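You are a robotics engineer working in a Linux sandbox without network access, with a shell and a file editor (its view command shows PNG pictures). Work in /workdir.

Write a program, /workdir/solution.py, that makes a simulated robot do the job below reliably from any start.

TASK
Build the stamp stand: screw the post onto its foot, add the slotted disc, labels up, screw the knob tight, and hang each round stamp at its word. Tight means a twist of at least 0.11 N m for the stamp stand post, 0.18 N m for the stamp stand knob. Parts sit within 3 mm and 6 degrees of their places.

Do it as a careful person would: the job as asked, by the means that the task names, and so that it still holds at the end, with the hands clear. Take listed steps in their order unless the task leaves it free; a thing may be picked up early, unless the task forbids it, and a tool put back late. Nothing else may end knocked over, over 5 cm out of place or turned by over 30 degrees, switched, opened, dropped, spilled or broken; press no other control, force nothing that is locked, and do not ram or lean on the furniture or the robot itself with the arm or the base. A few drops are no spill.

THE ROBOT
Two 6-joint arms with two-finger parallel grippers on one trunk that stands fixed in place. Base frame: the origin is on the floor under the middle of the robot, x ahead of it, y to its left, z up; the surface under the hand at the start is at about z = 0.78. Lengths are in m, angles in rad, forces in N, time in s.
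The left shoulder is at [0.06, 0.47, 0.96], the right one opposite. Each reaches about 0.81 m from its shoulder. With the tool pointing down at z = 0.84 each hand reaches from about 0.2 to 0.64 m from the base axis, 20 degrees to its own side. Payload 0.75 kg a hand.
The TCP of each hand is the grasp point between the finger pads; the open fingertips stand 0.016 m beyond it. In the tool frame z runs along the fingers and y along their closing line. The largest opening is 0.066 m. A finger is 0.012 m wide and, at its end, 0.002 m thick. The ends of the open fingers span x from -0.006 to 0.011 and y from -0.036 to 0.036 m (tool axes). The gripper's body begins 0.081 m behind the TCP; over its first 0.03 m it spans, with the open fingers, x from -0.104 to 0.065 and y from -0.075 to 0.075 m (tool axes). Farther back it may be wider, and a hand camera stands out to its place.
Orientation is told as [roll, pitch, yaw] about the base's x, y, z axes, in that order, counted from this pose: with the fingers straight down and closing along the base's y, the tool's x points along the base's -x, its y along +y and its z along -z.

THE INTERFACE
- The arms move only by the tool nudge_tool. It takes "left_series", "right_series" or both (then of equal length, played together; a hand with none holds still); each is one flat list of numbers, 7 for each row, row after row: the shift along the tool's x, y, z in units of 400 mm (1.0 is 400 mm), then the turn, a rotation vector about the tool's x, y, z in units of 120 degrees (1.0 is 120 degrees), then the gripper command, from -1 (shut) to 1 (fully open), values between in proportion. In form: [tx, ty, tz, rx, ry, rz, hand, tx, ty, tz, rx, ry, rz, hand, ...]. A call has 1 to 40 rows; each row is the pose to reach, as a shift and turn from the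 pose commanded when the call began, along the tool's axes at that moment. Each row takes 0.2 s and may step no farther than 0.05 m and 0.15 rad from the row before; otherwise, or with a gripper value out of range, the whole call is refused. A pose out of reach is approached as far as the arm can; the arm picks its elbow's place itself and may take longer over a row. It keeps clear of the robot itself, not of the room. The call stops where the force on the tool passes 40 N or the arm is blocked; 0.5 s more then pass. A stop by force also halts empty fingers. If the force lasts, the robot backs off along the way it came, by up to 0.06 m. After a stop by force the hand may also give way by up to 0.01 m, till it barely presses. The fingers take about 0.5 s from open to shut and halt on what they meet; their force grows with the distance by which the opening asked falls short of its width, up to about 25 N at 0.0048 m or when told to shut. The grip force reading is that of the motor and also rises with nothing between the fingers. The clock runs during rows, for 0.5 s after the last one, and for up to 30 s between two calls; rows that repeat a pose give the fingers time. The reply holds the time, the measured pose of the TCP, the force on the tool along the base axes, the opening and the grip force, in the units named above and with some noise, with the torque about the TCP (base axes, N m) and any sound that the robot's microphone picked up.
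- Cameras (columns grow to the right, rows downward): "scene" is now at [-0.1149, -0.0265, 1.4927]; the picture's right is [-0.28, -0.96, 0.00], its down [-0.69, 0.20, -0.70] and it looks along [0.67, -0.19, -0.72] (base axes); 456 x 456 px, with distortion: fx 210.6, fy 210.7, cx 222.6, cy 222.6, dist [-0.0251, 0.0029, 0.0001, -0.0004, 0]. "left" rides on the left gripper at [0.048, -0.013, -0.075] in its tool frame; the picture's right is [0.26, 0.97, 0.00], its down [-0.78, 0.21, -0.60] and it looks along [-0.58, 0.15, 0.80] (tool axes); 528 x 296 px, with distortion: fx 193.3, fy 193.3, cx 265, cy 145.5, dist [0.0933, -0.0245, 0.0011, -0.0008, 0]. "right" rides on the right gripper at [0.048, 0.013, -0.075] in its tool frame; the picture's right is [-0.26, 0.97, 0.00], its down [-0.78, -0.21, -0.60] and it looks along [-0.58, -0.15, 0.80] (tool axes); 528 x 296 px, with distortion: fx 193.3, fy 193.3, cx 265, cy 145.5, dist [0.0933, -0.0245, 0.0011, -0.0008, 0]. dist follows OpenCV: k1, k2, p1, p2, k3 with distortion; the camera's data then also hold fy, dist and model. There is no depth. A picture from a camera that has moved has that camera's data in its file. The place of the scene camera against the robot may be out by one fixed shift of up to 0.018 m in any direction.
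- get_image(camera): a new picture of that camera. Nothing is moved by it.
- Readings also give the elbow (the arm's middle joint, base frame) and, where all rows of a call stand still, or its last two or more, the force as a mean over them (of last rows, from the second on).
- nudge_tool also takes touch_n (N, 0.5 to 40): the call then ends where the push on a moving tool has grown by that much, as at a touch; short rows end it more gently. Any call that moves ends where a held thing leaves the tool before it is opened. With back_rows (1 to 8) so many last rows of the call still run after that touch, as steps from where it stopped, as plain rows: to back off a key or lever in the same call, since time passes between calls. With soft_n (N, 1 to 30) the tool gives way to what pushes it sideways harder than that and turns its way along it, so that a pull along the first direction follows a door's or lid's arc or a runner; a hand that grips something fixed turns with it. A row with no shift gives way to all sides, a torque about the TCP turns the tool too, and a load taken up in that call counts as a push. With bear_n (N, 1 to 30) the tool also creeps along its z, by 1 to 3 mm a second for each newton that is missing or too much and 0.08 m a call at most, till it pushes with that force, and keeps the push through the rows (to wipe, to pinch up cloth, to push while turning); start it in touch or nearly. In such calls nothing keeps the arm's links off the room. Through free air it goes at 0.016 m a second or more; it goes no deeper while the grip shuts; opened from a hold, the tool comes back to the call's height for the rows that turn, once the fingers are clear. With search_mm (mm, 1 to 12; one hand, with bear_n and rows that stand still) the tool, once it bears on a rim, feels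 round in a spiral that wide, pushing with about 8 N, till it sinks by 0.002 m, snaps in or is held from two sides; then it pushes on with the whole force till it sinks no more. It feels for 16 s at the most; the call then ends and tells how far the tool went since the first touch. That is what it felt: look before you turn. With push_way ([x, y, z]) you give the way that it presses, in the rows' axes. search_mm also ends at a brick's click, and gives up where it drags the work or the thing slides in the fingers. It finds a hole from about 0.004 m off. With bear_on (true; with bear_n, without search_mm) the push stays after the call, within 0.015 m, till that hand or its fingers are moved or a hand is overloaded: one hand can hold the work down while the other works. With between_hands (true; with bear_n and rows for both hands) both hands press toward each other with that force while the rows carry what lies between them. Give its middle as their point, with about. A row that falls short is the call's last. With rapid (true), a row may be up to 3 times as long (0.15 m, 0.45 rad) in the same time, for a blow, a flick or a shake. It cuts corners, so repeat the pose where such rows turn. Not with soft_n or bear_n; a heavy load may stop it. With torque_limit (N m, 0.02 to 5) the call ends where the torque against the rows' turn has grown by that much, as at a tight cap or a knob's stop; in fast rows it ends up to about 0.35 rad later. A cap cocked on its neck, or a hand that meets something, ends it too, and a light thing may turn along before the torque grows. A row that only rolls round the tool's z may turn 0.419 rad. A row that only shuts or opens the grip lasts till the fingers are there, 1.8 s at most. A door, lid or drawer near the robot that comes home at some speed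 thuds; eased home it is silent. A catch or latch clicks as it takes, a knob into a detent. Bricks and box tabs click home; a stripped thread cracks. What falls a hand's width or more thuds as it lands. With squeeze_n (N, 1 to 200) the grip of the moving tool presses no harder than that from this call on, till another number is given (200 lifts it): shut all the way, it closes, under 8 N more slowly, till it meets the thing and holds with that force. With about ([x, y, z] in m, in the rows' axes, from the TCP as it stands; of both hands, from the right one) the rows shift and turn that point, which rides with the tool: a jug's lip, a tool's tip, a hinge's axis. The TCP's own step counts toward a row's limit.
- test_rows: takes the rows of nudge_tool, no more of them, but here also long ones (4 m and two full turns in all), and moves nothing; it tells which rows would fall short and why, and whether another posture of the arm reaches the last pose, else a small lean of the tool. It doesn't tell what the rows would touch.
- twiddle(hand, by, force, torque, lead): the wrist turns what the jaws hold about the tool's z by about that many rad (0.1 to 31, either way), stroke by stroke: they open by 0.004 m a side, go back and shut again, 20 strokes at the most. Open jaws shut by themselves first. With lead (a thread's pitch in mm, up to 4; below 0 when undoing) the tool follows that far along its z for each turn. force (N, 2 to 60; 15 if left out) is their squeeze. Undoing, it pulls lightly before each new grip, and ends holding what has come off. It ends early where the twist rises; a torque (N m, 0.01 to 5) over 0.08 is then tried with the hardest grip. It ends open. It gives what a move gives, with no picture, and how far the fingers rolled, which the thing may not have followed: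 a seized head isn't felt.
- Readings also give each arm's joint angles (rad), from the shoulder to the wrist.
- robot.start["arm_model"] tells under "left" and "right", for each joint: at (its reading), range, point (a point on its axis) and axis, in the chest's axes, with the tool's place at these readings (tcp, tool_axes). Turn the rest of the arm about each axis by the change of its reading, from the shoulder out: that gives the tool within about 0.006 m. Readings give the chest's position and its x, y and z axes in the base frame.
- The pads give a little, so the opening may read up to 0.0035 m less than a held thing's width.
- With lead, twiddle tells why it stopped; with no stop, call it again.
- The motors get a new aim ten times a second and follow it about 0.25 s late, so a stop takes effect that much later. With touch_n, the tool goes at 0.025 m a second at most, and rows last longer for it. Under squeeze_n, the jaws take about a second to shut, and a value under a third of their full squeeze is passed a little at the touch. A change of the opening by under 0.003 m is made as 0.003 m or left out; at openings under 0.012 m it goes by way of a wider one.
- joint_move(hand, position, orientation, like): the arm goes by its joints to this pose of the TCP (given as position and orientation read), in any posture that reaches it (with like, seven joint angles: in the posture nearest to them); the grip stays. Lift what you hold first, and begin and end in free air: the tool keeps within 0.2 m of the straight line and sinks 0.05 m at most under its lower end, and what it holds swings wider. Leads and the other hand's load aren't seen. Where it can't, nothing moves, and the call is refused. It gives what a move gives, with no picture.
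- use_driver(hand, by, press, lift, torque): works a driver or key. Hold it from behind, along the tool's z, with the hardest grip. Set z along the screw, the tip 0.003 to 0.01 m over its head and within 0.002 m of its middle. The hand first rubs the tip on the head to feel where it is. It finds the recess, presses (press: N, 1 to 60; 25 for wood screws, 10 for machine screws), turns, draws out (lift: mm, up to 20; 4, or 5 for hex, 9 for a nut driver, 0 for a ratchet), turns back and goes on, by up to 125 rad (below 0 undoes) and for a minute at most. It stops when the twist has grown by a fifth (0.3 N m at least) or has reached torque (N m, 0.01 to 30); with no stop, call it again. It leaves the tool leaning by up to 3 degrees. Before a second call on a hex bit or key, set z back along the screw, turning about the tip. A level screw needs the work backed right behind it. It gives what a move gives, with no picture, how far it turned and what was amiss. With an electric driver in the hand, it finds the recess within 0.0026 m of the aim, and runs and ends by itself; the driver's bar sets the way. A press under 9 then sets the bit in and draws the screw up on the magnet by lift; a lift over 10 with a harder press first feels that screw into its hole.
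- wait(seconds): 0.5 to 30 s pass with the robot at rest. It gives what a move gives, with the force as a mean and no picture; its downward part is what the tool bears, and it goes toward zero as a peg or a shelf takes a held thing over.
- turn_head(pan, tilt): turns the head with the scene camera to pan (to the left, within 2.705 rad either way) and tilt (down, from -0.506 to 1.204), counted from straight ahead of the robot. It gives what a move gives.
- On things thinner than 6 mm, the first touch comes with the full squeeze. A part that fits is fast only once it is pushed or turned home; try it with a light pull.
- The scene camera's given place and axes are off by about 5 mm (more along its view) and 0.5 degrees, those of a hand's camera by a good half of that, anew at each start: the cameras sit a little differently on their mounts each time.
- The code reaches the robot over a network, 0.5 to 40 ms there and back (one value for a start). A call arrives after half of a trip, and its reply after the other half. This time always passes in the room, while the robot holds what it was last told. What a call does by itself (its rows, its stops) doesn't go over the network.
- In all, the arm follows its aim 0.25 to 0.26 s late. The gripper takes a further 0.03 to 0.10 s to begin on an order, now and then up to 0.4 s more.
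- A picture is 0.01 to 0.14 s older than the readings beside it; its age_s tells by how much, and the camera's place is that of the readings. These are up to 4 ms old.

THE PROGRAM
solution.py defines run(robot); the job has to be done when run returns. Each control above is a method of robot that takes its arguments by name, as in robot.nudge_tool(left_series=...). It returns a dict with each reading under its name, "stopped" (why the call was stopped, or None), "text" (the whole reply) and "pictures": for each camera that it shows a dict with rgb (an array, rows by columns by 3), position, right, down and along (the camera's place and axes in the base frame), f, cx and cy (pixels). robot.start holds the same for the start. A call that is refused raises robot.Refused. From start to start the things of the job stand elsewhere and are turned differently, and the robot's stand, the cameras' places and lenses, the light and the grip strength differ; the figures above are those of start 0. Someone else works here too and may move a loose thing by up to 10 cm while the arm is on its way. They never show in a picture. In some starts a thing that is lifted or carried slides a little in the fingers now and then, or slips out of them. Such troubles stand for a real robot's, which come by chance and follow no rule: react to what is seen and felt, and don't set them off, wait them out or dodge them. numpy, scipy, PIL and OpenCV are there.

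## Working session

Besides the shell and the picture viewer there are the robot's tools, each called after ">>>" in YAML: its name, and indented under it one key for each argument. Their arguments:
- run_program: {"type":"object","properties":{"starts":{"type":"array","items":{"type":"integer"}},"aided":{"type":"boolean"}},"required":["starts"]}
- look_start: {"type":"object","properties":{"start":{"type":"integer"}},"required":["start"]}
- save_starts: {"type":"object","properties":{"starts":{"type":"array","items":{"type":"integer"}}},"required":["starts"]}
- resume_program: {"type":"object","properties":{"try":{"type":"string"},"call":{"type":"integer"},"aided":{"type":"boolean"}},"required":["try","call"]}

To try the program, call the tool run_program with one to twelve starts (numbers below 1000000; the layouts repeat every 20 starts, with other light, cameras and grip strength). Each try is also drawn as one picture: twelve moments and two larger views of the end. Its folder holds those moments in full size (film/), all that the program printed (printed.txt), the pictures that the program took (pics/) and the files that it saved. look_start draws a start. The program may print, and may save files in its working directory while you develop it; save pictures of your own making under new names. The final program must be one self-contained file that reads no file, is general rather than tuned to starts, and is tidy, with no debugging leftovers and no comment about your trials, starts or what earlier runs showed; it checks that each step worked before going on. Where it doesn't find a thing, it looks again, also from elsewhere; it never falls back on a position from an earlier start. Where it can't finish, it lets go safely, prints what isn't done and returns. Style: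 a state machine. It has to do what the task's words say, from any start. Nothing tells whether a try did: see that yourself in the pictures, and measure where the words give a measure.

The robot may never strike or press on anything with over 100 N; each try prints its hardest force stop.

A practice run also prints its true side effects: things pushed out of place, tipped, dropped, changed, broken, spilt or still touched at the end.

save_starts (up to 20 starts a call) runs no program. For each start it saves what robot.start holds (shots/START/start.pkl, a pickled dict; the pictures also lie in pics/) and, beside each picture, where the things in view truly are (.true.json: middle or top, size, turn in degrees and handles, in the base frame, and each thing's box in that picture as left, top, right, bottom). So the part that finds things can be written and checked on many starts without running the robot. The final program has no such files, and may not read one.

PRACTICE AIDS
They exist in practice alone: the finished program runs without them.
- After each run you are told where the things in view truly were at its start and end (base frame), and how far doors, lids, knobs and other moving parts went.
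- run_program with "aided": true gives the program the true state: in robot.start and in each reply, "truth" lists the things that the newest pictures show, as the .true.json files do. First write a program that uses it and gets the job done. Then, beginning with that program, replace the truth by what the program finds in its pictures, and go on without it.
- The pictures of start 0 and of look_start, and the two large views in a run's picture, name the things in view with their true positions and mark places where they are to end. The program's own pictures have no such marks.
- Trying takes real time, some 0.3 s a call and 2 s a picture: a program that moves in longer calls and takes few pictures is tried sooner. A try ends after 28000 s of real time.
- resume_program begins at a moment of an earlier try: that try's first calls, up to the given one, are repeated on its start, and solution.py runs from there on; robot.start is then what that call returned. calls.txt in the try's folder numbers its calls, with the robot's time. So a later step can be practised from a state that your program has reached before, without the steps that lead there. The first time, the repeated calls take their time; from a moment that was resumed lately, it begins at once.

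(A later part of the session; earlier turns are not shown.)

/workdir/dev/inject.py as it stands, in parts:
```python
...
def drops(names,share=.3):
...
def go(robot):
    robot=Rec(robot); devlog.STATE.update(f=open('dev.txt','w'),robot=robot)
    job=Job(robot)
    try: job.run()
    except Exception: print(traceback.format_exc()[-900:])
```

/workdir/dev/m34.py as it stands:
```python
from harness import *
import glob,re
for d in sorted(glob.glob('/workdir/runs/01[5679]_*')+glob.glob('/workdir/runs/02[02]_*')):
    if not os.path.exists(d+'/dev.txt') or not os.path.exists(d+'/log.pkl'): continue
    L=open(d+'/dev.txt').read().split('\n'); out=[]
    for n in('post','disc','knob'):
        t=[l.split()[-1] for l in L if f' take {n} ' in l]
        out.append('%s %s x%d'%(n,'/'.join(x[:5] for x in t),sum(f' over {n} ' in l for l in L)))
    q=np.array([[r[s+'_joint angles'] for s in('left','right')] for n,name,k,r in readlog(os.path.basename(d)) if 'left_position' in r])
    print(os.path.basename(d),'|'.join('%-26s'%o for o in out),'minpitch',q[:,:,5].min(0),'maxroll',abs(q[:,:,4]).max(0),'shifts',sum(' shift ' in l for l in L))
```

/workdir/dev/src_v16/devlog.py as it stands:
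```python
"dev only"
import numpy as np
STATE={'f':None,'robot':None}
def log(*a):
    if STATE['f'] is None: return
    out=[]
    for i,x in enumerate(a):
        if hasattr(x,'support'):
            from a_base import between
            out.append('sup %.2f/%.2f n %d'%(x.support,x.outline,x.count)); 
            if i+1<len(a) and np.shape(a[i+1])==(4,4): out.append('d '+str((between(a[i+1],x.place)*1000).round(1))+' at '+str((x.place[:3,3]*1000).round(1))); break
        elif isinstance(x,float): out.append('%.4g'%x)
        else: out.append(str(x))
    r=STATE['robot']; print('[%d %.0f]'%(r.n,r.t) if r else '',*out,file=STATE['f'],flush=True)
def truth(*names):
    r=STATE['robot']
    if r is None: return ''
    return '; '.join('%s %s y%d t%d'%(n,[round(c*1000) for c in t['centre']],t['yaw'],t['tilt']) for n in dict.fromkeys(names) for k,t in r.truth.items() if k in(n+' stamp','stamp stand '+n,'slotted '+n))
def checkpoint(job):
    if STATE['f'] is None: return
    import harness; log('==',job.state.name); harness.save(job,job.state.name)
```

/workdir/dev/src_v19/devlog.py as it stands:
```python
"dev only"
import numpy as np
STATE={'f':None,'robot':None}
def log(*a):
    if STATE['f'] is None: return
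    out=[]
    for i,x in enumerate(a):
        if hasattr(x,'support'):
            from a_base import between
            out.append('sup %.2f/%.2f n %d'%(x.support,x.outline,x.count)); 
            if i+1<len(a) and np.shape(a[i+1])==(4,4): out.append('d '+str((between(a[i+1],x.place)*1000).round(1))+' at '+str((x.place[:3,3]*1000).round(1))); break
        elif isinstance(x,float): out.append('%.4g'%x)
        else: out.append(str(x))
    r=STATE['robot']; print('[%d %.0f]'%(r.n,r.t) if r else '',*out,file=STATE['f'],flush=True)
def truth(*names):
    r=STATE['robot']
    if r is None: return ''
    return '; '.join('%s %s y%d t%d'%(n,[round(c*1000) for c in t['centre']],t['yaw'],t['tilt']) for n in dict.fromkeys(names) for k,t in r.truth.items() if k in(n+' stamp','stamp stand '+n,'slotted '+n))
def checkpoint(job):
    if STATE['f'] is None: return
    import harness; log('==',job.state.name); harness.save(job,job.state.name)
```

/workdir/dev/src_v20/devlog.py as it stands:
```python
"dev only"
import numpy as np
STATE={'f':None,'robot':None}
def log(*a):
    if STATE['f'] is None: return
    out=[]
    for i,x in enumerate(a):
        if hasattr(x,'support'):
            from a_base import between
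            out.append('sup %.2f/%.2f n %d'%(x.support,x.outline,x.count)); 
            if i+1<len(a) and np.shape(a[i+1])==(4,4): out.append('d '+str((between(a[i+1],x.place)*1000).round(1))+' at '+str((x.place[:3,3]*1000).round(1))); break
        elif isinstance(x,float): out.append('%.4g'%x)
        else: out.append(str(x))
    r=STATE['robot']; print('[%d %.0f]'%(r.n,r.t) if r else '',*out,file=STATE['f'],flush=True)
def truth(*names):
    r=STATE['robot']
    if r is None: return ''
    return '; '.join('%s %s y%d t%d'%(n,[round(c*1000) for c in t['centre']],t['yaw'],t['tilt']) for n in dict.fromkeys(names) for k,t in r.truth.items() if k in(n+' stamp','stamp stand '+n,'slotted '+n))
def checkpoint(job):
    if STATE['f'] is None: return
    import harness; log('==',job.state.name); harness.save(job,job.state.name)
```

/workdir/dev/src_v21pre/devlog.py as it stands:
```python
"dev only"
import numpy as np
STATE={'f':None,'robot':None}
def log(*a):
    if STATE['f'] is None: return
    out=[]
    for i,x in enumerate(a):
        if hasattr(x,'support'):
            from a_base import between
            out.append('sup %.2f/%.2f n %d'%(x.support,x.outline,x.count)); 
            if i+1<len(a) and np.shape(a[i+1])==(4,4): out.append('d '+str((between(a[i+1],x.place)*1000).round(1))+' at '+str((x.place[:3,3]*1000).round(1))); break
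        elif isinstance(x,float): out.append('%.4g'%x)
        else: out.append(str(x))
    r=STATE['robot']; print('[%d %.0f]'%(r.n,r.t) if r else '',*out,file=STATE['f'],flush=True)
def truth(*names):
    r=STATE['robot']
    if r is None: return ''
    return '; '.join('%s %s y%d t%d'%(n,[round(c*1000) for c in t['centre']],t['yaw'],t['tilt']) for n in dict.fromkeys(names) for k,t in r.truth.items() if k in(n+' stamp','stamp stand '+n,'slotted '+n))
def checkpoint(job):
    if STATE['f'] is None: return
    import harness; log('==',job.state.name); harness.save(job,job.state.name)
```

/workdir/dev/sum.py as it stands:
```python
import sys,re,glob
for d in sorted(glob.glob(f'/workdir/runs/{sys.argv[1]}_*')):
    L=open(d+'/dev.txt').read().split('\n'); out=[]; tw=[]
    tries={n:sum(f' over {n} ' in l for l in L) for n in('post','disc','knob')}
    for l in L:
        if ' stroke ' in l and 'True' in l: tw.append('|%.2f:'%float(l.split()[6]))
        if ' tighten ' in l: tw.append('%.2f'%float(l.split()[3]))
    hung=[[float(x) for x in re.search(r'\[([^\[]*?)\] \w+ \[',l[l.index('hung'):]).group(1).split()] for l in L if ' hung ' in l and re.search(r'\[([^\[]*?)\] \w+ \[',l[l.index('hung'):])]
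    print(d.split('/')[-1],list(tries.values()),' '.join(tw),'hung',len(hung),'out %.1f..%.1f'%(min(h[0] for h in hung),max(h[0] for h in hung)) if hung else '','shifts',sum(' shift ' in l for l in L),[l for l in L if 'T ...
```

>>> run_program:
  starts: [200,110,218,61,111,116]
  aided: true

```text
start 200: the program ran to its end; ended at 859 s after 524 calls; force stops 0; side effects: none; picture: runs/026_start200/film.png
truly, at the start (base frame, m): stamp stand foot middle [0.334, -0.17, 0.797], turned 91.0 degrees; slotted disc middle [0.351, -0.49, 0.79], turned -37.0 degrees; void stamp middle [0.305, -0.077, 0.814], turned -112.0 degrees; rush stamp middle [0.382, -0.266, 0.814], turned -115.0 degrees; due stamp middle [0.387, 0.038, 0.814], turned -161.0 degrees; posted stamp middle [0.268, -0.319, 0.814], turned -77.0 degrees; sent stamp middle [0.383, -0.026, 0.814], turned -148.0 degrees; copy stamp middle [0.46, -0.331, 0.814], turned -96.0 degrees; audit stamp middle [0.268, 0.042, 0.814], turned -114.0 degrees; draft stamp middle [0.366, -0.321, 0.814], turned -105.0 degrees; final stamp middle [0.309, -0.013, 0.814], turned -56.0 degrees; credit stamp middle [0.328, 0.072, 0.814], turned 27.0 degrees; stamp stand post middle [0.356, 0.121, 0.838], turned -62.0 degrees; stamp stand knob middle [0.305, 0.129, 0.789], turned -114.0 degrees; rubber stamp middle [0.54, -0.34, 0.817], turned -90.0 degrees; rubber stamp middle [0.54, -0.26, 0.817], turned -94.0 degrees
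truly, at the end (base frame, m): stamp stand foot middle [0.333, -0.171, 0.797], turned 91.0 degrees; slotted disc middle [0.334, -0.17, 0.897], turned 25.0 degrees; void stamp middle [0.362, -0.23, 0.876], turned 93.0 degrees; rush stamp middle [0.393, -0.203, 0.876], turned -65.0 degrees; due stamp middle [0.4, -0.161, 0.876], turned -146.0 degrees; posted stamp middle [0.383, -0.125, 0.876], turned -111.0 degrees; sent stamp middle [0.346, -0.105, 0.876], turned -135.0 degrees; copy stamp middle [0.306, -0.109, 0.876], turned -43.0 degrees; audit stamp middle [0.276, -0.137, 0.876], turned -109.0 degrees; draft stamp middle [0.268, -0.178, 0.876], turned 25.0 degrees; final stamp middle [0.286, -0.216, 0.876], turned 142.0 degrees; credit stamp middle [0.322, -0.235, 0.876], turned -72.0 degrees; stamp stand post middle [0.333, -0.171, 0.86], turned -96.0 degrees; stamp stand knob middle [0.333, -0.171, 0.916], turned 73.0 degrees; blunt pencil middle [0.522, -0.503, 0.784], turned -92.0 degrees; postal scale tare key middle [0.502, 0.505, 0.81], slid to -0.0 (shut 0.0, open 0.002)
truly, parts that move: seal embosser lever turns from 0 (shut) to 50 (open) degrees: -0 at the start, -0 to -0 on the way, -0 at the end; postal scale tare key slides from 0 (shut) to 2 (open) mm: -0 at the start, -0 to -0 on the way, -0 at the end; badge slot punch lever turns from 0 (shut) to 50 (open) degrees: -0 at the start, -0 to -0 on the way, -0 at the end
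The stamp stand is built.

start 110: the program ran to its end; ended at 846 s after 526 calls; force stops 0; side effects: none; picture: runs/026_start110/film.png
truly, at the start (base frame, m): stamp stand foot middle [0.358, -0.236, 0.797], turned 121.0 degrees; slotted disc middle [0.348, -0.519, 0.79], turned 48.0 degrees; void stamp middle [0.343, -0.079, 0.814], turned -139.0 degrees; rush stamp middle [0.379, -0.35, 0.814], turned -100.0 degrees; due stamp middle [0.437, -0.028, 0.814], turned -98.0 degrees; posted stamp middle [0.271, -0.353, 0.814], turned 117.0 degrees; sent stamp middle [0.466, -0.143, 0.814], turned -79.0 degrees; copy stamp middle [0.468, -0.322, 0.814], turned -102.0 degrees; audit stamp middle [0.287, -0.005, 0.814], turned -103.0 degrees; draft stamp middle [0.25, -0.267, 0.814], turned -89.0 degrees; final stamp middle [0.27, -0.065, 0.814], turned 137.0 degrees; credit stamp middle [0.401, -0.081, 0.814], turned -1.0 degrees; stamp stand post middle [0.457, 0.088, 0.838], turned -72.0 degrees; stamp stand knob middle [0.321, 0.093, 0.789], turned -108.0 degrees; postal scale tare key middle [0.502, 0.455, 0.81], slid to -0.0 (shut 0.0, open 0.002); postal scale middle [0.58, 0.51, 0.799], turned -90.0 degrees
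truly, at the end (base frame, m): stamp stand foot middle [0.357, -0.237, 0.797], turned 121.0 degrees; slotted disc middle [0.358, -0.237, 0.897], turned 97.0 degrees; void stamp middle [0.424, -0.23, 0.876], turned 159.0 degrees; rush stamp middle [0.408, -0.191, 0.876], turned -156.0 degrees; due stamp middle [0.37, -0.172, 0.876], turned -134.0 degrees; posted stamp middle [0.33, -0.176, 0.876], turned 161.0 degrees; sent stamp middle [0.3, -0.204, 0.876], turned 155.0 degrees; copy stamp middle [0.292, -0.245, 0.876], turned -93.0 degrees; audit stamp middle [0.309, -0.282, 0.876], turned 124.0 degrees; draft stamp middle [0.345, -0.302, 0.876], turned -12.0 degrees; final stamp middle [0.387, -0.297, 0.876], turned 87.0 degrees; credit stamp middle [0.416, -0.269, 0.876], turned -111.0 degrees; stamp stand post middle [0.357, -0.237, 0.86], turned -87.0 degrees; stamp stand knob middle [0.357, -0.237, 0.916], turned 67.0 degrees; postal scale tare key middle [0.502, 0.455, 0.81], slid to -0.0 (shut 0.0, open 0.002); blunt pencil middle [0.522, -0.553, 0.784], turned -92.0 degrees
truly, parts that move: postal scale tare key slides from 0 (shut) to 2 (open) mm: -0 at the start, -0 to -0 on the way, -0 at the end; seal embosser lever turns from 0 (shut) to 50 (open) degrees: -0 at the start, -0 to -0 on the way, -0 at the end; badge slot punch lever turns from 0 (shut) to 50 (open) degrees: -0 at the start, -0 to -0 on the way, -0 at the end
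The stamp stand is built.

start 218: the program ran to its end; ended at 859 s after 545 calls; force stops 0; side effects: none; picture: runs/026_start218/film.png
truly, at the start (base frame, m): stamp stand foot middle [0.422, -0.186, 0.797], turned 83.0 degrees; slotted disc middle [0.386, -0.501, 0.79], turned 87.0 degrees; void stamp middle [0.301, -0.126, 0.814], turned 120.0 degrees; rush stamp middle [0.454, -0.303, 0.814], turned 15.0 degrees; due stamp middle [0.368, -0.083, 0.814], turned -135.0 degrees; posted stamp middle [0.332, -0.357, 0.814], turned -155.0 degrees; sent stamp middle [0.48, -0.062, 0.814], turned -58.0 degrees; copy stamp middle [0.448, -0.36, 0.814], turned -95.0 degrees; audit stamp middle [0.328, 0.108, 0.814], turned -100.0 degrees; draft stamp middle [0.349, -0.294, 0.814], turned -57.0 degrees; final stamp middle [0.329, 0.017, 0.814], turned 160.0 degrees; credit stamp middle [0.412, 0.031, 0.814], turned -95.0 degrees; stamp stand post middle [0.444, 0.092, 0.838], turned -129.0 degrees; stamp stand knob middle [0.402, 0.145, 0.789], turned -33.0 degrees; seal embosser lever middle [0.659, 0.01, 0.899], turned to -0.0 degrees (shut 0.0, open 50.0); rubber stamp middle [0.59, -0.34, 0.817], turned -90.0 degrees
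truly, at the end (base frame, m): stamp stand foot middle [0.421, -0.187, 0.797], turned 83.0 degrees; slotted disc middle [0.422, -0.187, 0.897], turned 135.0 degrees; void stamp middle [0.47, -0.139, 0.876], turned 118.0 degrees; rush stamp middle [0.433, -0.121, 0.876], turned 125.0 degrees; due stamp middle [0.392, -0.128, 0.876], turned -139.0 degrees; posted stamp middle [0.363, -0.157, 0.876], turned -101.0 degrees; sent stamp middle [0.357, -0.198, 0.876], turned -29.0 degrees; copy stamp middle [0.376, -0.235, 0.876], turned 148.0 degrees; audit stamp middle [0.412, -0.253, 0.876], turned 167.0 degrees; draft stamp middle [0.453, -0.247, 0.876], turned 1.0 degrees; final stamp middle [0.481, -0.218, 0.876], turned 144.0 degrees; credit stamp middle [0.488, -0.177, 0.876], turned 171.0 degrees; stamp stand post middle [0.421, -0.187, 0.86], turned -99.0 degrees; stamp stand knob middle [0.421, -0.187, 0.916], turned 27.0 degrees; blunt pencil middle [0.572, -0.503, 0.784], turned -92.0 degrees; postal scale tare key middle [0.552, 0.505, 0.81], slid to -0.0 (shut 0.0, open 0.002)
truly, parts that move: seal embosser lever turns from 0 (shut) to 50 (open) degrees: -0 at the start, -0 to -0 on the way, -0 at the end; badge slot punch lever turns from 0 (shut) to 50 (open) degrees: -0 at the start, -0 to -0 on the way, -0 at the end; postal scale tare key slides from 0 (shut) to 2 (open) mm: -0 at the start, -0 to -0 on the way, -0 at the end; top bench drawer near the corner slides from 0 (shut) to 390 (open) mm: 0 at the start, 0 to 0 on the way, 0 at the end
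The stamp stand is built.

start 61: the program ran to its end; ended at 863 s after 541 calls; force stops 0; side effects: none; picture: runs/026_start61/film.png
truly, at the start (base frame, m): stamp stand foot middle [0.395, -0.201, 0.797], turned -86.0 degrees; slotted disc middle [0.359, -0.538, 0.79], turned 153.0 degrees; void stamp middle [0.255, -0.18, 0.814], turned -66.0 degrees; rush stamp middle [0.4, -0.319, 0.814], turned -72.0 degrees; due stamp middle [0.324, -0.021, 0.814], turned -86.0 degrees; posted stamp middle [0.288, -0.328, 0.814], turned -71.0 degrees; sent stamp middle [0.388, -0.096, 0.814], turned -142.0 degrees; copy stamp middle [0.441, -0.381, 0.814], turned 21.0 degrees; audit stamp middle [0.275, -0.038, 0.814], turned 96.0 degrees; draft stamp middle [0.277, -0.235, 0.814], turned -151.0 degrees; final stamp middle [0.332, -0.096, 0.814], turned -150.0 degrees; credit stamp middle [0.263, 0.022, 0.814], turned 52.0 degrees; stamp stand post middle [0.363, 0.108, 0.838], turned -92.0 degrees; stamp stand knob middle [0.305, 0.105, 0.789], turned -85.0 degrees; seal embosser lever middle [0.609, -0.04, 0.899], turned to -0.0 degrees (shut 0.0, open 50.0); rubber stamp middle [0.54, -0.39, 0.817], turned -90.0 degrees
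truly, at the end (base frame, m): stamp stand foot middle [0.394, -0.2, 0.797], turned -86.0 degrees; slotted disc middle [0.394, -0.201, 0.897], turned -163.0 degrees; void stamp middle [0.375, -0.137, 0.876], turned -15.0 degrees; rush stamp middle [0.342, -0.16, 0.876], turned -17.0 degrees; due stamp middle [0.328, -0.199, 0.876], turned -40.0 degrees; posted stamp middle [0.34, -0.239, 0.876], turned 72.0 degrees; sent stamp middle [0.372, -0.263, 0.876], turned 23.0 degrees; copy stamp middle [0.413, -0.265, 0.876], turned -112.0 degrees; audit stamp middle [0.447, -0.241, 0.876], turned 64.0 degrees; draft stamp middle [0.461, -0.203, 0.876], turned 136.0 degrees; final stamp middle [0.45, -0.163, 0.876], turned -75.0 degrees; credit stamp middle [0.417, -0.139, 0.876], turned -18.0 degrees; stamp stand post middle [0.394, -0.2, 0.86], turned -126.0 degrees; stamp stand knob middle [0.394, -0.2, 0.916], turned 44.0 degrees; postal scale tare key middle [0.502, 0.455, 0.81], slid to -0.0 (shut 0.0, open 0.002); blunt pencil middle [0.522, -0.553, 0.784], turned -92.0 degrees
truly, parts that move: seal embosser lever turns from 0 (shut) to 50 (open) degrees: -0 at the start, -0 to -0 on the way, -0 at the end; badge slot punch lever turns from 0 (shut) to 50 (open) degrees: -0 at the start, -0 to -0 on the way, -0 at the end; postal scale tare key slides from 0 (shut) to 2 (open) mm: -0 at the start, -0 to -0 on the way, -0 at the end
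The stamp stand is built.

start 111: the program ran to its end; ended at 871 s after 547 calls; force stops 0; side effects: none; picture: runs/026_start111/film.png
truly, at the start (base frame, m): stamp stand foot middle [0.423, -0.162, 0.797], turned 100.0 degrees; slotted disc middle [0.375, -0.518, 0.79], turned 117.0 degrees; void stamp middle [0.255, -0.144, 0.814], turned -31.0 degrees; rush stamp middle [0.418, -0.258, 0.814], turned -98.0 degrees; due stamp middle [0.363, -0.027, 0.814], turned -8.0 degrees; posted stamp middle [0.28, -0.35, 0.814], turned -6.0 degrees; sent stamp middle [0.455, -0.013, 0.814], turned -136.0 degrees; copy stamp middle [0.404, -0.345, 0.814], turned -98.0 degrees; audit stamp middle [0.245, -0.024, 0.814], turned 4.0 degrees; draft stamp middle [0.347, -0.299, 0.814], turned 174.0 degrees; final stamp middle [0.308, -0.072, 0.814], turned 80.0 degrees; credit stamp middle [0.251, 0.029, 0.814], turned -91.0 degrees; stamp stand post middle [0.292, 0.076, 0.838], turned -79.0 degrees; stamp stand knob middle [0.355, 0.09, 0.789], turned -62.0 degrees; seal embosser lever middle [0.609, 0.01, 0.899], turned to -0.0 degrees (shut 0.0, open 50.0); seal embosser middle [0.595, 0.01, 0.824], turned -90.0 degrees
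truly, at the end (base frame, m): stamp stand foot middle [0.423, -0.162, 0.797], turned 100.0 degrees; slotted disc middle [0.423, -0.162, 0.897], turned 156.0 degrees; void stamp middle [0.45, -0.101, 0.876], turned -62.0 degrees; rush stamp middle [0.409, -0.097, 0.876], turned 114.0 degrees; due stamp middle [0.372, -0.118, 0.876], turned 89.0 degrees; posted stamp middle [0.357, -0.154, 0.876], turned 73.0 degrees; sent stamp middle [0.365, -0.195, 0.876], turned 37.0 degrees; copy stamp middle [0.397, -0.223, 0.876], turned 158.0 degrees; audit stamp middle [0.437, -0.227, 0.876], turned -62.0 degrees; draft stamp middle [0.472, -0.207, 0.876], turned 65.0 degrees; final stamp middle [0.489, -0.169, 0.876], turned 28.0 degrees; credit stamp middle [0.48, -0.128, 0.876], turned -61.0 degrees; stamp stand post middle [0.423, -0.162, 0.86], turned -121.0 degrees; stamp stand knob middle [0.423, -0.162, 0.916], turned -89.0 degrees; blunt pencil middle [0.522, -0.503, 0.784], turned -92.0 degrees; postal scale tare key middle [0.502, 0.505, 0.81], slid to -0.0 (shut 0.0, open 0.002)
truly, parts that move: seal embosser lever turns from 0 (shut) to 50 (open) degrees: -0 at the start, -0 to -0 on the way, -0 at the end; postal scale tare key slides from 0 (shut) to 2 (open) mm: -0 at the start, -0 to -0 on the way, -0 at the end; badge slot punch lever turns from 0 (shut) to 50 (open) degrees: -0 at the start, -0 to -0 on the way, -0 at the end
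The stamp stand is built.

start 116: the program ran to its end; ended at 917 s after 597 calls; force stops 0; side effects: none; picture: runs/026_start116/film.png
truly, at the start (base frame, m): stamp stand foot middle [0.458, -0.152, 0.797], turned 163.0 degrees; slotted disc middle [0.449, -0.477, 0.79], turned -88.0 degrees; void stamp middle [0.314, -0.146, 0.814], turned -125.0 degrees; rush stamp middle [0.432, -0.318, 0.814], turned -102.0 degrees; due stamp middle [0.454, 0.095, 0.814], turned -138.0 degrees; posted stamp middle [0.318, -0.319, 0.814], turned -93.0 degrees; sent stamp middle [0.488, -0.025, 0.814], turned -118.0 degrees; copy stamp middle [0.519, -0.265, 0.814], turned -85.0 degrees; audit stamp middle [0.302, -0.034, 0.814], turned -65.0 degrees; draft stamp middle [0.336, -0.221, 0.814], turned 53.0 degrees; final stamp middle [0.405, -0.035, 0.814], turned 158.0 degrees; credit stamp middle [0.385, 0.023, 0.814], turned 154.0 degrees; stamp stand post middle [0.443, 0.145, 0.838], turned -77.0 degrees; stamp stand knob middle [0.301, 0.132, 0.789], turned -113.0 degrees; seal embosser lever middle [0.659, 0.01, 0.899], turned to -0.0 degrees (shut 0.0, open 50.0); seal embosser middle [0.645, 0.01, 0.824], turned -90.0 degrees
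truly, at the end (base frame, m): stamp stand foot middle [0.457, -0.152, 0.797], turned 164.0 degrees; slotted disc middle [0.457, -0.153, 0.897], turned -48.0 degrees; void stamp middle [0.408, -0.197, 0.876], turned 87.0 degrees; rush stamp middle [0.442, -0.218, 0.876], turned 165.0 degrees; due stamp middle [0.485, -0.213, 0.876], turned -177.0 degrees; posted stamp middle [0.514, -0.187, 0.876], turned 179.0 degrees; sent stamp middle [0.523, -0.145, 0.876], turned -70.0 degrees; copy stamp middle [0.508, -0.107, 0.876], turned -114.0 degrees; audit stamp middle [0.47, -0.087, 0.876], turned -97.0 degrees; draft stamp middle [0.431, -0.091, 0.876], turned 72.0 degrees; final stamp middle [0.399, -0.119, 0.876], turned -162.0 degrees; credit stamp middle [0.391, -0.16, 0.876], turned -144.0 degrees; stamp stand post middle [0.457, -0.152, 0.86], turned -131.0 degrees; stamp stand knob middle [0.457, -0.152, 0.916], turned -134.0 degrees; postal scale tare key middle [0.552, 0.505, 0.81], slid to -0.0 (shut 0.0, open 0.002); blunt pencil middle [0.572, -0.503, 0.784], turned -92.0 degrees
truly, parts that move: seal embosser lever turns from 0 (shut) to 50 (open) degrees: -0 at the start, -0 to -0 on the way, -0 at the end; badge slot punch lever turns from 0 (shut) to 50 (open) degrees: -0 at the start, -0 to -0 on the way, -0 at the end; postal scale tare key slides from 0 (shut) to 2 (open) mm: -0 at the start, -0 to -0 on the way, -0 at the end
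The stamp stand is built.
```

```bash
cd /workdir; cp -r src dev/src_v21; python3 dev/sum.py 026; grep -h "arrival" runs/026_*/dev.txt | awk '{print int($4)}' | sort -n | uniq -c | tr '\n' ';'; echo; sed -i "s/01\[5679\]_\*')+glob.glob('\/workdir\/runs\/02\[02\]_\*/'+sys.argv[1]+'_*/" dev/m34.py; (cd dev; python3 m34.py 026); tail -3 dev/m33a.txt dev/m33b.txt; grep -h " over post\| over knob\| short " runs/026_start1*/dev.txt | cut -c1-170 | head -40
```

```text
026_start110 [1, 1, 1] |-0.13: 0.08 0.12 0.15 0.17 0.25 |0.01: 0.19 0.10 0.07 -0.02 0.06 0.11 0.20 0.18 0.20 0.33 hung 10 out -1.7..0.5 shifts 1 []
026_start111 [1, 1, 1] |-0.15: 0.16 0.15 0.09 0.11 0.16 0.15 0.15 0.10 0.12 0.18 0.20 |-0.08: 0.20 0.21 0.22 0.24 0.22 0.30 hung 10 out -1.5..-0.2 shifts 1 []
026_start116 [1, 1, 2] |-0.21: 0.16 0.11 0.14 0.21 0.18 |-0.03: 0.28 0.32 hung 10 out -1.6..0.3 shifts 3 []
026_start200 [1, 1, 1] |-0.20: 0.16 0.27 |-0.17: 0.21 0.22 0.20 0.39 hung 10 out -1.6..0.4 shifts 2 []
026_start218 [1, 1, 1] |-0.19: 0.19 0.19 |-0.18: 0.19 0.19 0.36 hung 10 out -1.8..0.3 shifts 2 []
026_start61 [2, 1, 1] |-0.25: 0.15 0.16 0.19 0.26 |-0.22: 0.18 0.22 0.32 hung 10 out -1.6..-0.3 shifts 2 []
      6 7;      1 9;      1 11;
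026_start110 post 32 x1                |disc 0 x1                 |knob 12 x1                 minpitch [1.34 0.65] maxroll [0.35 0.31] shifts 1
026_start111 post 12 x1                |disc 0 x1                 |knob 22 x1                 minpitch [1.03 0.64] maxroll [0.35 0.58] shifts 1
026_start116 post None x1              |disc 0 x1                 |knob 22 x2                 minpitch [0.81 0.55] maxroll [0.34 0.45] shifts 3
026_start200 post 32 x1                |disc 0 x1                 |knob None x1               minpitch [0.52 0.57] maxroll [1.04 0.4 ] shifts 2
026_start218 post 32 x1                |disc 0 x1                 |knob None x1               minpitch [0.99 0.67] maxroll [0.35 0.45] shifts 2
026_start61 post 22 x2                |disc 0 x1                 |knob 22 x1                 minpitch [0.91 0.59] maxroll [0.35 0.31] shifts 2
[84 165] over post post [357, -236, 876] y-87 t0; foot [358, -236, 797] y121 t0
[86 167] short -1.047 [-0.15  0.16 -0.94] [1.5, 0.5, -1.1] post [358, -236, 866] y-87 t0; foot [358, -236, 797] y121 t0
[88 168] short 3.806 [0.22 0.03 3.91] [-1.7, -1.0, 10.1] post [358, -236, 865] y-87 t0; foot [358, -236, 797] y121 t0
[183 300] short -0.9239 [ 0.5   0.2  -0.94] [-0.7, 0.4, -3.1] disc [357, -237, 924] y105 t0; post [357, -237, 860] y-79 t0
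[185 302] short 3.412 [1.32 0.85 3.42] [0.5, -0.3, 3.2] disc [358, -237, 897] y105 t0; post [357, -237, 860] y-79 t0
[203 335] over knob knob [357, -237, 931] y71 t0; disc [358, -237, 897] y105 t0
[205 336] short -0.1537 [-0.5   0.17 -0.55] [-1.8, -2.2, -1.5] knob [357, -237, 924] y71 t0; disc [358, -236, 897] y105 t0
[207 338] short 3.39 [-0.36  0.24  3.17] [-1.0, -0.9, 4.7] knob [357, -236, 924] y71 t0; disc [358, -236, 897] y105 t0
[60 125] over post post [423, -162, 873] y-106 t0; foot [423, -162, 797] y100 t0
[62 127] short 1.632 [0.19 0.25 1.99] [0.2, -0.8, -1.8] post [423, -161, 869] y-106 t0; foot [423, -162, 797] y100 t0
[64 129] short 3.813 [ 0.22 -0.24  4.59] [0.5, 0.5, 5.1] post [423, -162, 865] y-105 t0; foot [423, -162, 797] y100 t0
[173 267] short -2.325 [ 0.24 -0.02 -2.3 ] [5.9, 5.3, -0.3] disc [424, -162, 922] y166 t0; post [423, -162, 860] y-114 t0
[175 270] short 2.672 [-0.17 -0.35  4.72] [0.9, 0.9, 2.0] disc [423, -162, 897] y164 t0; post [423, -162, 860] y-114 t0
[218 333] over knob knob [423, -162, 930] y-78 t1; disc [423, -162, 897] y164 t0
[220 335] short 1.364 [-0.37 -0.24  1.7 ] [5.5, 3.7, 4.8] knob [423, -162, 924] y-78 t0; disc [423, -162, 897] y164 t0
[222 336] short 5.563 [-0.47 -0.4   6.04] [2.5, 2.7, 10.3] knob [424, -162, 924] y-78 t0; disc [423, -162, 897] y164 t0
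[88 169] over post post [459, -152, 872] y-118 t0; foot [458, -152, 797] y163 t0
[90 170] short -1.524 [-0.18 -0.1  -1.7 ] [-1.8, 0.1, -7.2] post [458, -153, 865] y-117 t0; foot [458, -152, 797] y163 t0
[92 171] short 4.613 [-0.31 -0.24  4.72] [2.7, 1.2, 2.2] post [457, -153, 865] y-117 t0; foot [458, -152, 797] y163 t0
[212 331] short -1.169 [ 0.46  0.74 -1.19] [9.3, 5.8, 0.4] disc [457, -152, 923] y-49 t0; post [457, -152, 860] y-132 t0
[214 333] short 4.466 [0.54 0.48 4.6 ] [6.4, 5.1, 8.1] disc [457, -152, 897] y-49 t0; post [457, -152, 860] y-132 t0
[250 389] over knob knob [456, -153, 930] y-116 t1; disc [457, -153, 897] y-49 t0
[252 390] short 4.176 [-1.32  0.19  4.5 ] [1.6, 1.4, -0.3] knob [456, -152, 927] y-116 t1; disc [457, -153, 897] y-49 t0
[259 398] over knob knob [458, -152, 929] y-116 t1; disc [457, -153, 897] y-49 t0
[261 400] short 1.132 [0.17 0.6  1.08] [-2.3, -0.5, 0.5] knob [457, -152, 924] y-116 t0; disc [457, -153, 897] y-49 t0
[263 401] short 5.194 [0.12 0.61 5.11] [-10.1, -6.3, -6.2] knob [457, -152, 924] y-116 t0; disc [457, -153, 897] y-49 t0tail: option used in invalid context -- 3
```

```bash
cd /workdir; tail -n 2 dev/m33a.txt; tail -n 2 dev/m33b.txt; grep -c "" dev/m33a.txt; cat > solution.py <<'E'
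import sys; sys.path.insert(0,'/workdir/dev')
from inject import *
def run(robot):
    drops(['post','stamp','-stamp','-stamp','-stamp','-stamp','stamp'],.3); go(robot)
E
```

```text
start116 due [0.41 0.12] 0.273 True 1.5s [['due', 'l', 21, 21, 'up']]
[(('knob', False), 4), (('post', True), 16), (('stamp', False), 8), (('stamp', True), 32)]
start117 due [0.34 0.05] 0.227 True 0.3s [['due', 'l', 21, 41, 'up']]
[(('knob', False), 4), (('post', False), 1), (('post', True), 15), (('stamp', False), 9), (('stamp', True), 31)]
61
```

>>> run_program:
  starts: [64,68,77,79]
  aided: true

```text
start 64: the program ran to its end; ended at 1519 s after 807 calls; force stops 0; side effects: none; picture: runs/027_start64/film.png
truly, at the start (base frame, m): stamp stand foot middle [0.437, -0.196, 0.797], turned -46.0 degrees; slotted disc middle [0.463, -0.513, 0.79], turned -167.0 degrees; void stamp middle [0.351, -0.047, 0.814], turned -110.0 degrees; rush stamp middle [0.462, -0.372, 0.814], turned -171.0 degrees; due stamp middle [0.551, 0.026, 0.814], turned -80.0 degrees; posted stamp middle [0.38, -0.33, 0.814], turned -89.0 degrees; sent stamp middle [0.492, -0.034, 0.814], turned -115.0 degrees; copy stamp middle [0.529, -0.345, 0.814], turned 78.0 degrees; audit stamp middle [0.37, 0.054, 0.814], turned -81.0 degrees; draft stamp middle [0.428, -0.326, 0.814], turned -89.0 degrees; final stamp middle [0.425, -0.032, 0.814], turned 94.0 degrees; credit stamp middle [0.427, 0.019, 0.814], turned -96.0 degrees; stamp stand post middle [0.518, 0.078, 0.838], turned -98.0 degrees; stamp stand knob middle [0.459, 0.101, 0.789], turned -104.0 degrees; rubber stamp middle [0.64, -0.26, 0.817], turned -94.0 degrees; rubber stamp middle [0.64, -0.34, 0.817], turned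 -90.0 degrees
truly, at the end (base frame, m): stamp stand foot middle [0.437, -0.197, 0.797], turned -46.0 degrees; slotted disc middle [0.437, -0.196, 0.897], turned -128.0 degrees; void stamp middle [0.385, -0.155, 0.876], turned -31.0 degrees; rush stamp middle [0.371, -0.193, 0.876], turned -83.0 degrees; due stamp middle [0.381, -0.232, 0.876], turned -77.0 degrees; posted stamp middle [0.413, -0.259, 0.876], turned 144.0 degrees; sent stamp middle [0.455, -0.26, 0.876], turned -178.0 degrees; copy stamp middle [0.454, -0.289, 0.792], turned 67.0 degrees; audit stamp middle [0.503, -0.199, 0.876], turned -124.0 degrees; draft stamp middle [0.414, -0.212, 0.903], turned 58.0 degrees; final stamp middle [0.462, -0.132, 0.876], turned 114.0 degrees; credit stamp middle [0.419, -0.131, 0.876], turned -105.0 degrees; stamp stand post middle [0.437, -0.197, 0.86], turned -150.0 degrees; stamp stand knob middle [0.437, -0.197, 0.916], turned -172.0 degrees; keypad safe four key middle [-0.075, -0.712, 1.021], slid to -0.0 (shut 0.0, open 0.002); keypad safe seven key middle [-0.075, -0.712, 0.995], slid to -0.0 (shut 0.0, open 0.002)
truly, parts that move: keypad safe four key slides from 0 (shut) to 2 (open) mm: -0 at the start, -0 to -0 on the way, -0 at the end; keypad safe seven key slides from 0 (shut) to 2 (open) mm: -0 at the start, -0 to -0 on the way, -0 at the end; seal embosser lever turns from 0 (shut) to 50 (open) degrees: -0 at the start, -0 to -0 on the way, -0 at the end; badge slot punch lever turns from 0 (shut) to 50 (open) degrees: -0 at the start, -0 to -0 on the way, -0 at the end; postal scale tare key slides from 0 (shut) to 2 (open) mm: -0 at the start, -0 to -0 on the way, -0 at the end
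PLACE_POST: the post has slipped from the grip
HANG_STAMP: the draft stamp has slipped from the grip
There is no sign of the draft stamp.
HANG_STAMP: the copy stamp has slipped from the grip
There is no sign of the copy stamp.
Not done: the copy stamp is not in its place; the draft stamp is not in its place.

start 68: the program ran to its end; ended at 2589 s after 1199 calls; force stops 0; side effects: none; picture: runs/027_start68/film.png
truly, at the start (base frame, m): stamp stand foot middle [0.331, -0.18, 0.797], turned -95.0 degrees; slotted disc middle [0.371, -0.47, 0.79], turned -34.0 degrees; void stamp middle [0.313, -0.072, 0.814], turned 72.0 degrees; rush stamp middle [0.454, -0.211, 0.814], turned -110.0 degrees; due stamp middle [0.376, -0.009, 0.814], turned -89.0 degrees; posted stamp middle [0.283, -0.317, 0.814], turned -87.0 degrees; sent stamp middle [0.413, -0.076, 0.814], turned 66.0 degrees; copy stamp middle [0.452, -0.312, 0.814], turned -25.0 degrees; audit stamp middle [0.269, 0.044, 0.814], turned -148.0 degrees; draft stamp middle [0.343, -0.29, 0.814], turned -89.0 degrees; final stamp middle [0.261, -0.038, 0.814], turned 78.0 degrees; credit stamp middle [0.412, 0.047, 0.814], turned 11.0 degrees; stamp stand post middle [0.458, -0.018, 0.838], turned -112.0 degrees; stamp stand knob middle [0.327, 0.136, 0.789], turned -167.0 degrees; seal embosser lever middle [0.609, 0.01, 0.899], turned to -0.0 degrees (shut 0.0, open 50.0); rubber stamp middle [0.54, -0.34, 0.817], turned -90.0 degrees
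truly, at the end (base frame, m): stamp stand foot middle [0.331, -0.181, 0.797], turned -95.0 degrees; slotted disc middle [0.332, -0.181, 0.897], turned 10.0 degrees; void stamp middle [0.299, -0.181, 0.904], turned 165.0 degrees; rush stamp middle [0.38, -0.227, 0.876], turned 77.0 degrees; due stamp middle [0.399, -0.189, 0.876], turned -120.0 degrees; posted stamp middle [0.391, -0.15, 0.876], turned -16.0 degrees; sent stamp middle [0.361, -0.121, 0.876], turned 67.0 degrees; copy stamp middle [0.32, -0.115, 0.876], turned -75.0 degrees; audit stamp middle [0.285, -0.134, 0.876], turned -85.0 degrees; draft stamp middle [0.343, -0.29, 0.814], turned -89.0 degrees; final stamp middle [0.32, -0.102, 0.792], turned 80.0 degrees; credit stamp middle [0.304, -0.241, 0.876], turned -153.0 degrees; stamp stand knob middle [0.331, -0.181, 0.916], turned -131.0 degrees; postal scale tare key middle [0.502, 0.505, 0.81], slid to -0.0 (shut 0.0, open 0.002); blunt pencil middle [0.522, -0.503, 0.784], turned -92.0 degrees; blunt pencil middle [0.546, -0.503, 0.784], turned -91.0 degrees
truly, parts that move: seal embosser lever turns from 0 (shut) to 50 (open) degrees: -0 at the start, -0 to -0 on the way, -0 at the end; badge slot punch lever turns from 0 (shut) to 50 (open) degrees: -0 at the start, -0 to -0 on the way, -0 at the end; postal scale tare key slides from 0 (shut) to 2 (open) mm: -0 at the start, -0 to -0 on the way, -0 at the end
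PLACE_POST: the post has slipped from the grip
PLACE_DISC: the right hand has not arrived: stopped in row 8 (right hand): the held thing left the tool; the commanded pose is now the measured one
HANG_STAMP: the void stamp has slipped from the grip
There is no sign of the void stamp.
HANG_STAMP: there is no way to take the draft stamp
HANG_STAMP: the final stamp has slipped from the grip
There is no sign of the final stamp.
HANG_STAMP: there is no way to take the draft stamp
READ_LABELS: the labels are not clear
READ_LABELS: the labels are not clear
READ_LABELS: the labels are not clear
READ_LABELS: the labels are not clear
READ_LABELS: the labels are not clear
Not done: the void stamp is not in its place; the draft stamp is not in its place; the final stamp is not in its place.

start 77: the program ran to its end; ended at 1763 s after 908 calls; force stops 0; side effects: none; picture: runs/027_start77/film.png
truly, at the start (base frame, m): stamp stand foot middle [0.361, -0.182, 0.797], turned -164.0 degrees; slotted disc middle [0.34, -0.482, 0.79], turned -13.0 degrees; void stamp middle [0.377, -0.062, 0.814], turned 89.0 degrees; rush stamp middle [0.409, -0.328, 0.814], turned -92.0 degrees; due stamp middle [0.354, 0.067, 0.814], turned 111.0 degrees; posted stamp middle [0.242, -0.32, 0.814], turned 87.0 degrees; sent stamp middle [0.452, -0.036, 0.814], turned 80.0 degrees; copy stamp middle [0.458, -0.305, 0.814], turned -62.0 degrees; audit stamp middle [0.244, 0.015, 0.814], turned -9.0 degrees; draft stamp middle [0.33, -0.339, 0.814], turned -70.0 degrees; final stamp middle [0.292, -0.036, 0.814], turned 176.0 degrees; credit stamp middle [0.417, 0.048, 0.814], turned 175.0 degrees; stamp stand post middle [0.44, 0.131, 0.838], turned -59.0 degrees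; stamp stand knob middle [0.367, 0.124, 0.789], turned 55.0 degrees; seal embosser lever middle [0.609, 0.01, 0.899], turned to -0.0 degrees (shut 0.0, open 50.0); rubber stamp middle [0.54, -0.26, 0.817], turned -94.0 degrees
truly, at the end (base frame, m): stamp stand foot middle [0.36, -0.182, 0.797], turned -164.0 degrees; slotted disc middle [0.359, -0.182, 0.897], turned 21.0 degrees; void stamp middle [0.352, 0.005, 0.792], turned 42.0 degrees; rush stamp middle [0.416, -0.218, 0.876], turned -124.0 degrees; due stamp middle [0.426, -0.177, 0.876], turned 118.0 degrees; posted stamp middle [0.411, -0.14, 0.876], turned 90.0 degrees; sent stamp middle [0.375, -0.117, 0.876], turned -66.0 degrees; copy stamp middle [0.334, -0.121, 0.876], turned -47.0 degrees; audit stamp middle [0.303, -0.146, 0.876], turned -10.0 degrees; draft stamp middle [0.293, -0.185, 0.876], turned 44.0 degrees; final stamp middle [0.308, -0.224, 0.876], turned -50.0 degrees; credit stamp middle [0.344, -0.247, 0.876], turned 84.0 degrees; stamp stand post middle [0.36, -0.182, 0.86], turned -104.0 degrees; stamp stand knob middle [0.36, -0.182, 0.916], turned -158.0 degrees; blunt pencil middle [0.522, -0.503, 0.784], turned -92.0 degrees; blunt pencil middle [0.546, -0.503, 0.784], turned -91.0 degrees
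truly, parts that move: seal embosser lever turns from 0 (shut) to 50 (open) degrees: -0 at the start, -0 to -0 on the way, -0 at the end; badge slot punch lever turns from 0 (shut) to 50 (open) degrees: -0 at the start, -0 to 19.7 on the way, -0 at the end; postal scale tare key slides from 0 (shut) to 2 (open) mm: -0 at the start, -0 to -0 on the way, -0 at the end
PLACE_POST: the post has slipped from the grip
HANG_STAMP: the void stamp has slipped from the grip
There is no sign of the void stamp.
HANG_STAMP: the sent stamp has slipped from the grip
STAND_UP: the sent stamp is not where it was
Not done: the void stamp is not in its place.

start 79: the program ran to its end; ended at 1701 s after 873 calls; force stops 0; side effects: none; picture: runs/027_start79/film.png
truly, at the start (base frame, m): stamp stand foot middle [0.317, -0.126, 0.797], turned -97.0 degrees; slotted disc middle [0.357, -0.459, 0.79], turned -41.0 degrees; void stamp middle [0.411, -0.115, 0.814], turned -97.0 degrees; rush stamp middle [0.47, -0.254, 0.814], turned -93.0 degrees; due stamp middle [0.414, 0.043, 0.814], turned 12.0 degrees; posted stamp middle [0.268, -0.264, 0.814], turned -122.0 degrees; sent stamp middle [0.468, -0.084, 0.814], turned 175.0 degrees; copy stamp middle [0.412, -0.266, 0.814], turned -112.0 degrees; audit stamp middle [0.272, 0.106, 0.814], turned 92.0 degrees; draft stamp middle [0.335, -0.242, 0.814], turned -88.0 degrees; final stamp middle [0.26, 0.015, 0.814], turned -72.0 degrees; credit stamp middle [0.329, -0.001, 0.814], turned -60.0 degrees; stamp stand post middle [0.463, 0.019, 0.838], turned -91.0 degrees; stamp stand knob middle [0.408, 0.125, 0.789], turned 89.0 degrees; seal embosser lever middle [0.609, 0.01, 0.899], turned to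 -0.0 degrees (shut 0.0, open 50.0); rubber stamp middle [0.54, -0.34, 0.817], turned -90.0 degrees
truly, at the end (base frame, m): stamp stand foot middle [0.317, -0.126, 0.797], turned -97.0 degrees; slotted disc middle [0.317, -0.125, 0.897], turned 6.0 degrees; void stamp middle [0.364, -0.137, 0.803], turned -117.0 degrees; rush stamp middle [0.361, -0.175, 0.876], turned 103.0 degrees; due stamp middle [0.382, -0.139, 0.876], turned -27.0 degrees; posted stamp middle [0.377, -0.098, 0.876], turned -133.0 degrees; sent stamp middle [0.348, -0.067, 0.876], turned 63.0 degrees; copy stamp middle [0.308, -0.059, 0.876], turned -53.0 degrees; audit stamp middle [0.272, -0.076, 0.876], turned 84.0 degrees; draft stamp middle [0.251, -0.111, 0.876], turned 144.0 degrees; final stamp middle [0.256, -0.152, 0.876], turned -6.0 degrees; credit stamp middle [0.284, -0.183, 0.876], turned 127.0 degrees; stamp stand post middle [0.317, -0.126, 0.86], turned -137.0 degrees; stamp stand knob middle [0.317, -0.126, 0.916], turned 166.0 degrees; blunt pencil middle [0.522, -0.503, 0.784], turned -92.0 degrees; postal scale tare key middle [0.502, 0.505, 0.81], slid to -0.0 (shut 0.0, open 0.002)
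truly, parts that move: seal embosser lever turns from 0 (shut) to 50 (open) degrees: -0 at the start, -0 to -0 on the way, -0 at the end; postal scale tare key slides from 0 (shut) to 2 (open) mm: -0 at the start, -0 to -0 on the way, -0 at the end; badge slot punch lever turns from 0 (shut) to 50 (open) degrees: -0 at the start, -0 to -0 on the way, -0 at the end
PLACE_POST: the post has slipped from the grip
PLACE_DISC: the void stamp has slipped from the grip
There is no sign of the void stamp.
HANG_STAMP: the sent stamp has slipped from the grip
STAND_UP: the sent stamp is not where it was
Not done: the void stamp is not in its place.
```

```bash
cd /workdir; for s in 77; do grep -v " find \| locate \| held \| glide \| stroke \| tighten \| misses \| down \| short \| over \| in \[\| hung \| grip \|== HANG\| take " runs/027_start$s/dev.txt | cut -c1-190; done
```

```text
[0 0] == SURVEY
[25 45] arrival 9.663
[46 73] == PLACE_POST
[46 73] shift post left [[0.   0.   1.  ]
 [0.36 0.   0.78]] 0.0198 0
[55 120] DROP post
[58 125] TROUBLE the post has slipped from the grip
[58 125] == RECOVER
[64 132] == SEARCH
[73 154] stand by knob 0 False knob [367, 124, 789] y55 t0
[73 154] stand by disc 0 False disc [340, -482, 790] y-13 t0
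[73 154] stand by foot 0.8565988 [ 0.36 -0.18  0.78] foot [361, -182, 797] y-164 t0
[73 154] == SEARCH
[82 182] on stand post 0.2459365 post [415, 91, 838] y-63 t0
[82 182] refind post 0.69772714 [[0.   0.   1.  ]
 [0.42 0.09 0.78]] post [415, 91, 838] y-63 t0
[82 182] decoy False False
[82 182] == PLACE_POST
[82 182] shift post left [[0.   0.   1.  ]
 [0.36 0.   0.78]] 0.0198 0
[132 254] placed post [361, -182, 865] y-89 t0; foot [361, -182, 797] y-164 t0
[132 254] == SCREW_POST
[227 370] gap 0.6847 post [360, -182, 860] y-104 t0; foot [360, -182, 797] y-164 t0; disc [340, -482, 790] y-13 t0
[227 370] == PLACE_DISC
[275 429] placed disc [360, -182, 897] y21 t0; post [360, -182, 860] y-104 t0
[275 429] == PLACE_KNOB
[275 429] shift knob left [[0.   0.   1.  ]
 [0.28 0.07 0.78]] 0.03 1.479e-06
[299 479] arrival 9.466
[326 514] placed knob [360, -182, 924] y-147 t0; disc [360, -182, 897] y21 t0
[326 514] == SCREW_KNOB
[420 642] gap 0.5631 knob [360, -182, 916] y-158 t0; foot [360, -182, 797] y-164 t0; disc [359, -182, 897] y21 t0
[420 642] == READ_LABELS
[428 664] labels ['posted', 'sent', 'copy', 'audit', 'draft', 'final', 'credit', 'void', 'rush', 'due'] [0.92 0.84 0.81 0.84 0.94 0.65 0.86 0.79 0.5  0.96]
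[440 684] DROP void
[443 690] TROUBLE the void stamp has slipped from the grip
[443 690] == RECOVER
[447 694] == SEARCH
[455 711] stand by knob 0.9207128 [ 0.36 -0.18  0.91] knob [360, -182, 916] y-158 t0
[455 711] == SEARCH
[464 736] on stand void 0.28953585 void [381, -129, 926] y53 t0
[464 736] refind void 0.4006982 [[ 0.76  0.65 -0.05]
 [ 0.53 -0.28  0.79]] void [381, -129, 926] y53 t0
[464 736] decoy True 0.37625533
[464 736] refind void 0.35622022 [[ 0.1  -0.99 -0.06]
 [ 0.54 -0.44  0.79]] void [381, -129, 926] y53 t0
[464 736] decoy True 0.5075284
[464 736] refind void 0.316883 [[-0.05  1.   -0.05]
 [ 0.56 -0.49  0.79]] void [381, -129, 926] y53 t0
[464 736] decoy True 0.51136225
[473 776] on stand void 0.28953585 void [381, -129, 926] y53 t0
[473 776] refind void 0.39832178 [[ 0.    0.    1.  ]
 [ 0.55 -0.25  0.78]] void [381, -129, 926] y53 t0
[473 776] decoy False False
[482 810] closer void 0.561583 [[ 0.    0.    1.  ]
 [ 0.54 -0.25  0.78]] void [381, -129, 926] y53 t0
[482 810] refind void 0.4048945 [[ 0.    0.    1.  ]
 [ 0.55 -0.25  0.78]] void [381, -129, 926] y53 t0
[482 810] decoy False False
[491 851] closer void 0.50755906 [[ 0.    0.    1.  ]
 [ 0.54 -0.25  0.78]] void [381, -129, 926] y53 t0
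[491 851] refind void 0.35586563 [[-0.19  0.98 -0.05]
 [ 0.55 -0.49  0.79]] void [381, -129, 926] y53 t0
[491 851] decoy True 0.47307962
[535 950] on stand void 0.31032112 void [381, -129, 926] y53 t0
[535 950] refind void 0.5174123 [[ 0.    0.    1.  ]
 [ 0.54 -0.25  0.78]] void [381, -129, 926] y53 t0
[535 950] decoy False False
[544 990] closer void 0.5479258 [[ 0.    0.    1.  ]
 [ 0.54 -0.25  0.78]] void [381, -129, 926] y53 t0
[544 990] refind void 0.48925126 [[ 0.    0.    1.  ]
 [ 0.54 -0.25  0.78]] void [381, -129, 926] y53 t0
[544 990] decoy False False
[553 1037] closer void 0.52823144 [[ 0.    0.    1.  ]
 [ 0.54 -0.25  0.78]] void [381, -129, 926] y53 t0
[553 1037] refind void 0.45596796 [[ 0.    0.    1.  ]
 [ 0.54 -0.25  0.78]] void [381, -129, 926] y53 t0
[553 1037] decoy False False
[562 1082] closer void 0.5175875 [[ 0.    0.    1.  ]
 [ 0.54 -0.25  0.78]] void [381, -129, 926] y53 t0
[562 1082] == READ_LABELS
[571 1111] labels ['posted', 'sent', 'copy', 'audit', 'draft', 'final', 'credit', 'void', 'rush', 'due'] [0.92 0.57 0.8  0.84 0.95 0.65 0.84 0.8  0.49 0.96]
[654 1247] arrival 7.81
[659 1255] DROP sent
[662 1259] TROUBLE the sent stamp has slipped from the grip
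[662 1259] == RECOVER
[666 1263] == SEARCH
[674 1283] stand by knob 0.92639595 [ 0.36 -0.18  0.91] knob [360, -182, 916] y-158 t0
[674 1283] == SEARCH
[683 1307] on stand sent 0.22503665 sent [516, -74, 798] y69 t104
[683 1307] refind sent 0.61414915 [[-0.96  0.26 -0.06]
 [ 0.55 -0.08  0.79]] sent [516, -74, 798] y69 t104
[683 1307] decoy False 0.29009777
[692 1339] closer sent 0.6495011 [[-0.96  0.29 -0.05]
 [ 0.55 -0.07  0.79]] sent [516, -74, 798] y69 t104
[692 1339] refind sent 0 False sent [516, -74, 798] y69 t104
[701 1369] on stand sent 0.22503665 sent [516, -74, 798] y69 t104
[701 1369] refind sent 0.60199946 [[-0.97  0.25 -0.06]
 [ 0.55 -0.07  0.79]] sent [516, -74, 798] y69 t104
[701 1369] decoy False 0.3329645
[710 1401] closer sent 0.6826054 [[-0.96  0.29 -0.06]
 [ 0.55 -0.08  0.79]] sent [516, -74, 798] y69 t104
[710 1401] == STAND_UP
[710 1401] shift sent right [[-0.96  0.29 -0.06]
 [ 0.47 -0.39  0.79]] 0.0084 15.44
[712 1417] arrival 7.584
[717 1423] arrival 7.318
[718 1424] arrival 7.746
[719 1425] arrival 7.208
[720 1427] arrival 7.077
[721 1428] opening 0
[721 1428] TROUBLE the sent stamp is not where it was
[721 1428] == RECOVER
[726 1435] == SEARCH
[729 1444] arrival 7.994
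[734 1453] on stand sent 0.3251618 sent [518, -68, 795] y86 t98
[734 1453] refind sent 0.6136487 [[-1.   -0.03 -0.06]
 [ 0.55 -0.06  0.79]] sent [518, -68, 795] y86 t98
[734 1453] decoy False 0.36643285
[743 1483] closer sent 0.6720458 [[-1.   -0.04 -0.04]
 [ 0.55 -0.06  0.8 ]] sent [518, -68, 795] y86 t98
[743 1483] == STAND_UP
[743 1483] shift sent right [[ 0.04 -1.   -0.04]
 [ 0.45 -0.3   0.8 ]] 0.0084 31.06
[756 1518] arrival 7.374
[764 1526] shift sent right [[ 0.    0.    1.  ]
 [ 0.45 -0.3   0.78]] 0.0212 40.09
[785 1560] == READ_LABELS
[793 1577] labels ['posted', 'sent', 'copy', 'audit', 'draft', 'final', 'credit', 'void', 'rush', 'due'] [0.93 0.85 0.8  0.84 0.93 0.61 0.86 0.78 0.48 0.96]
[897 1733] == CHECK
[905 1752] == FINISH
```

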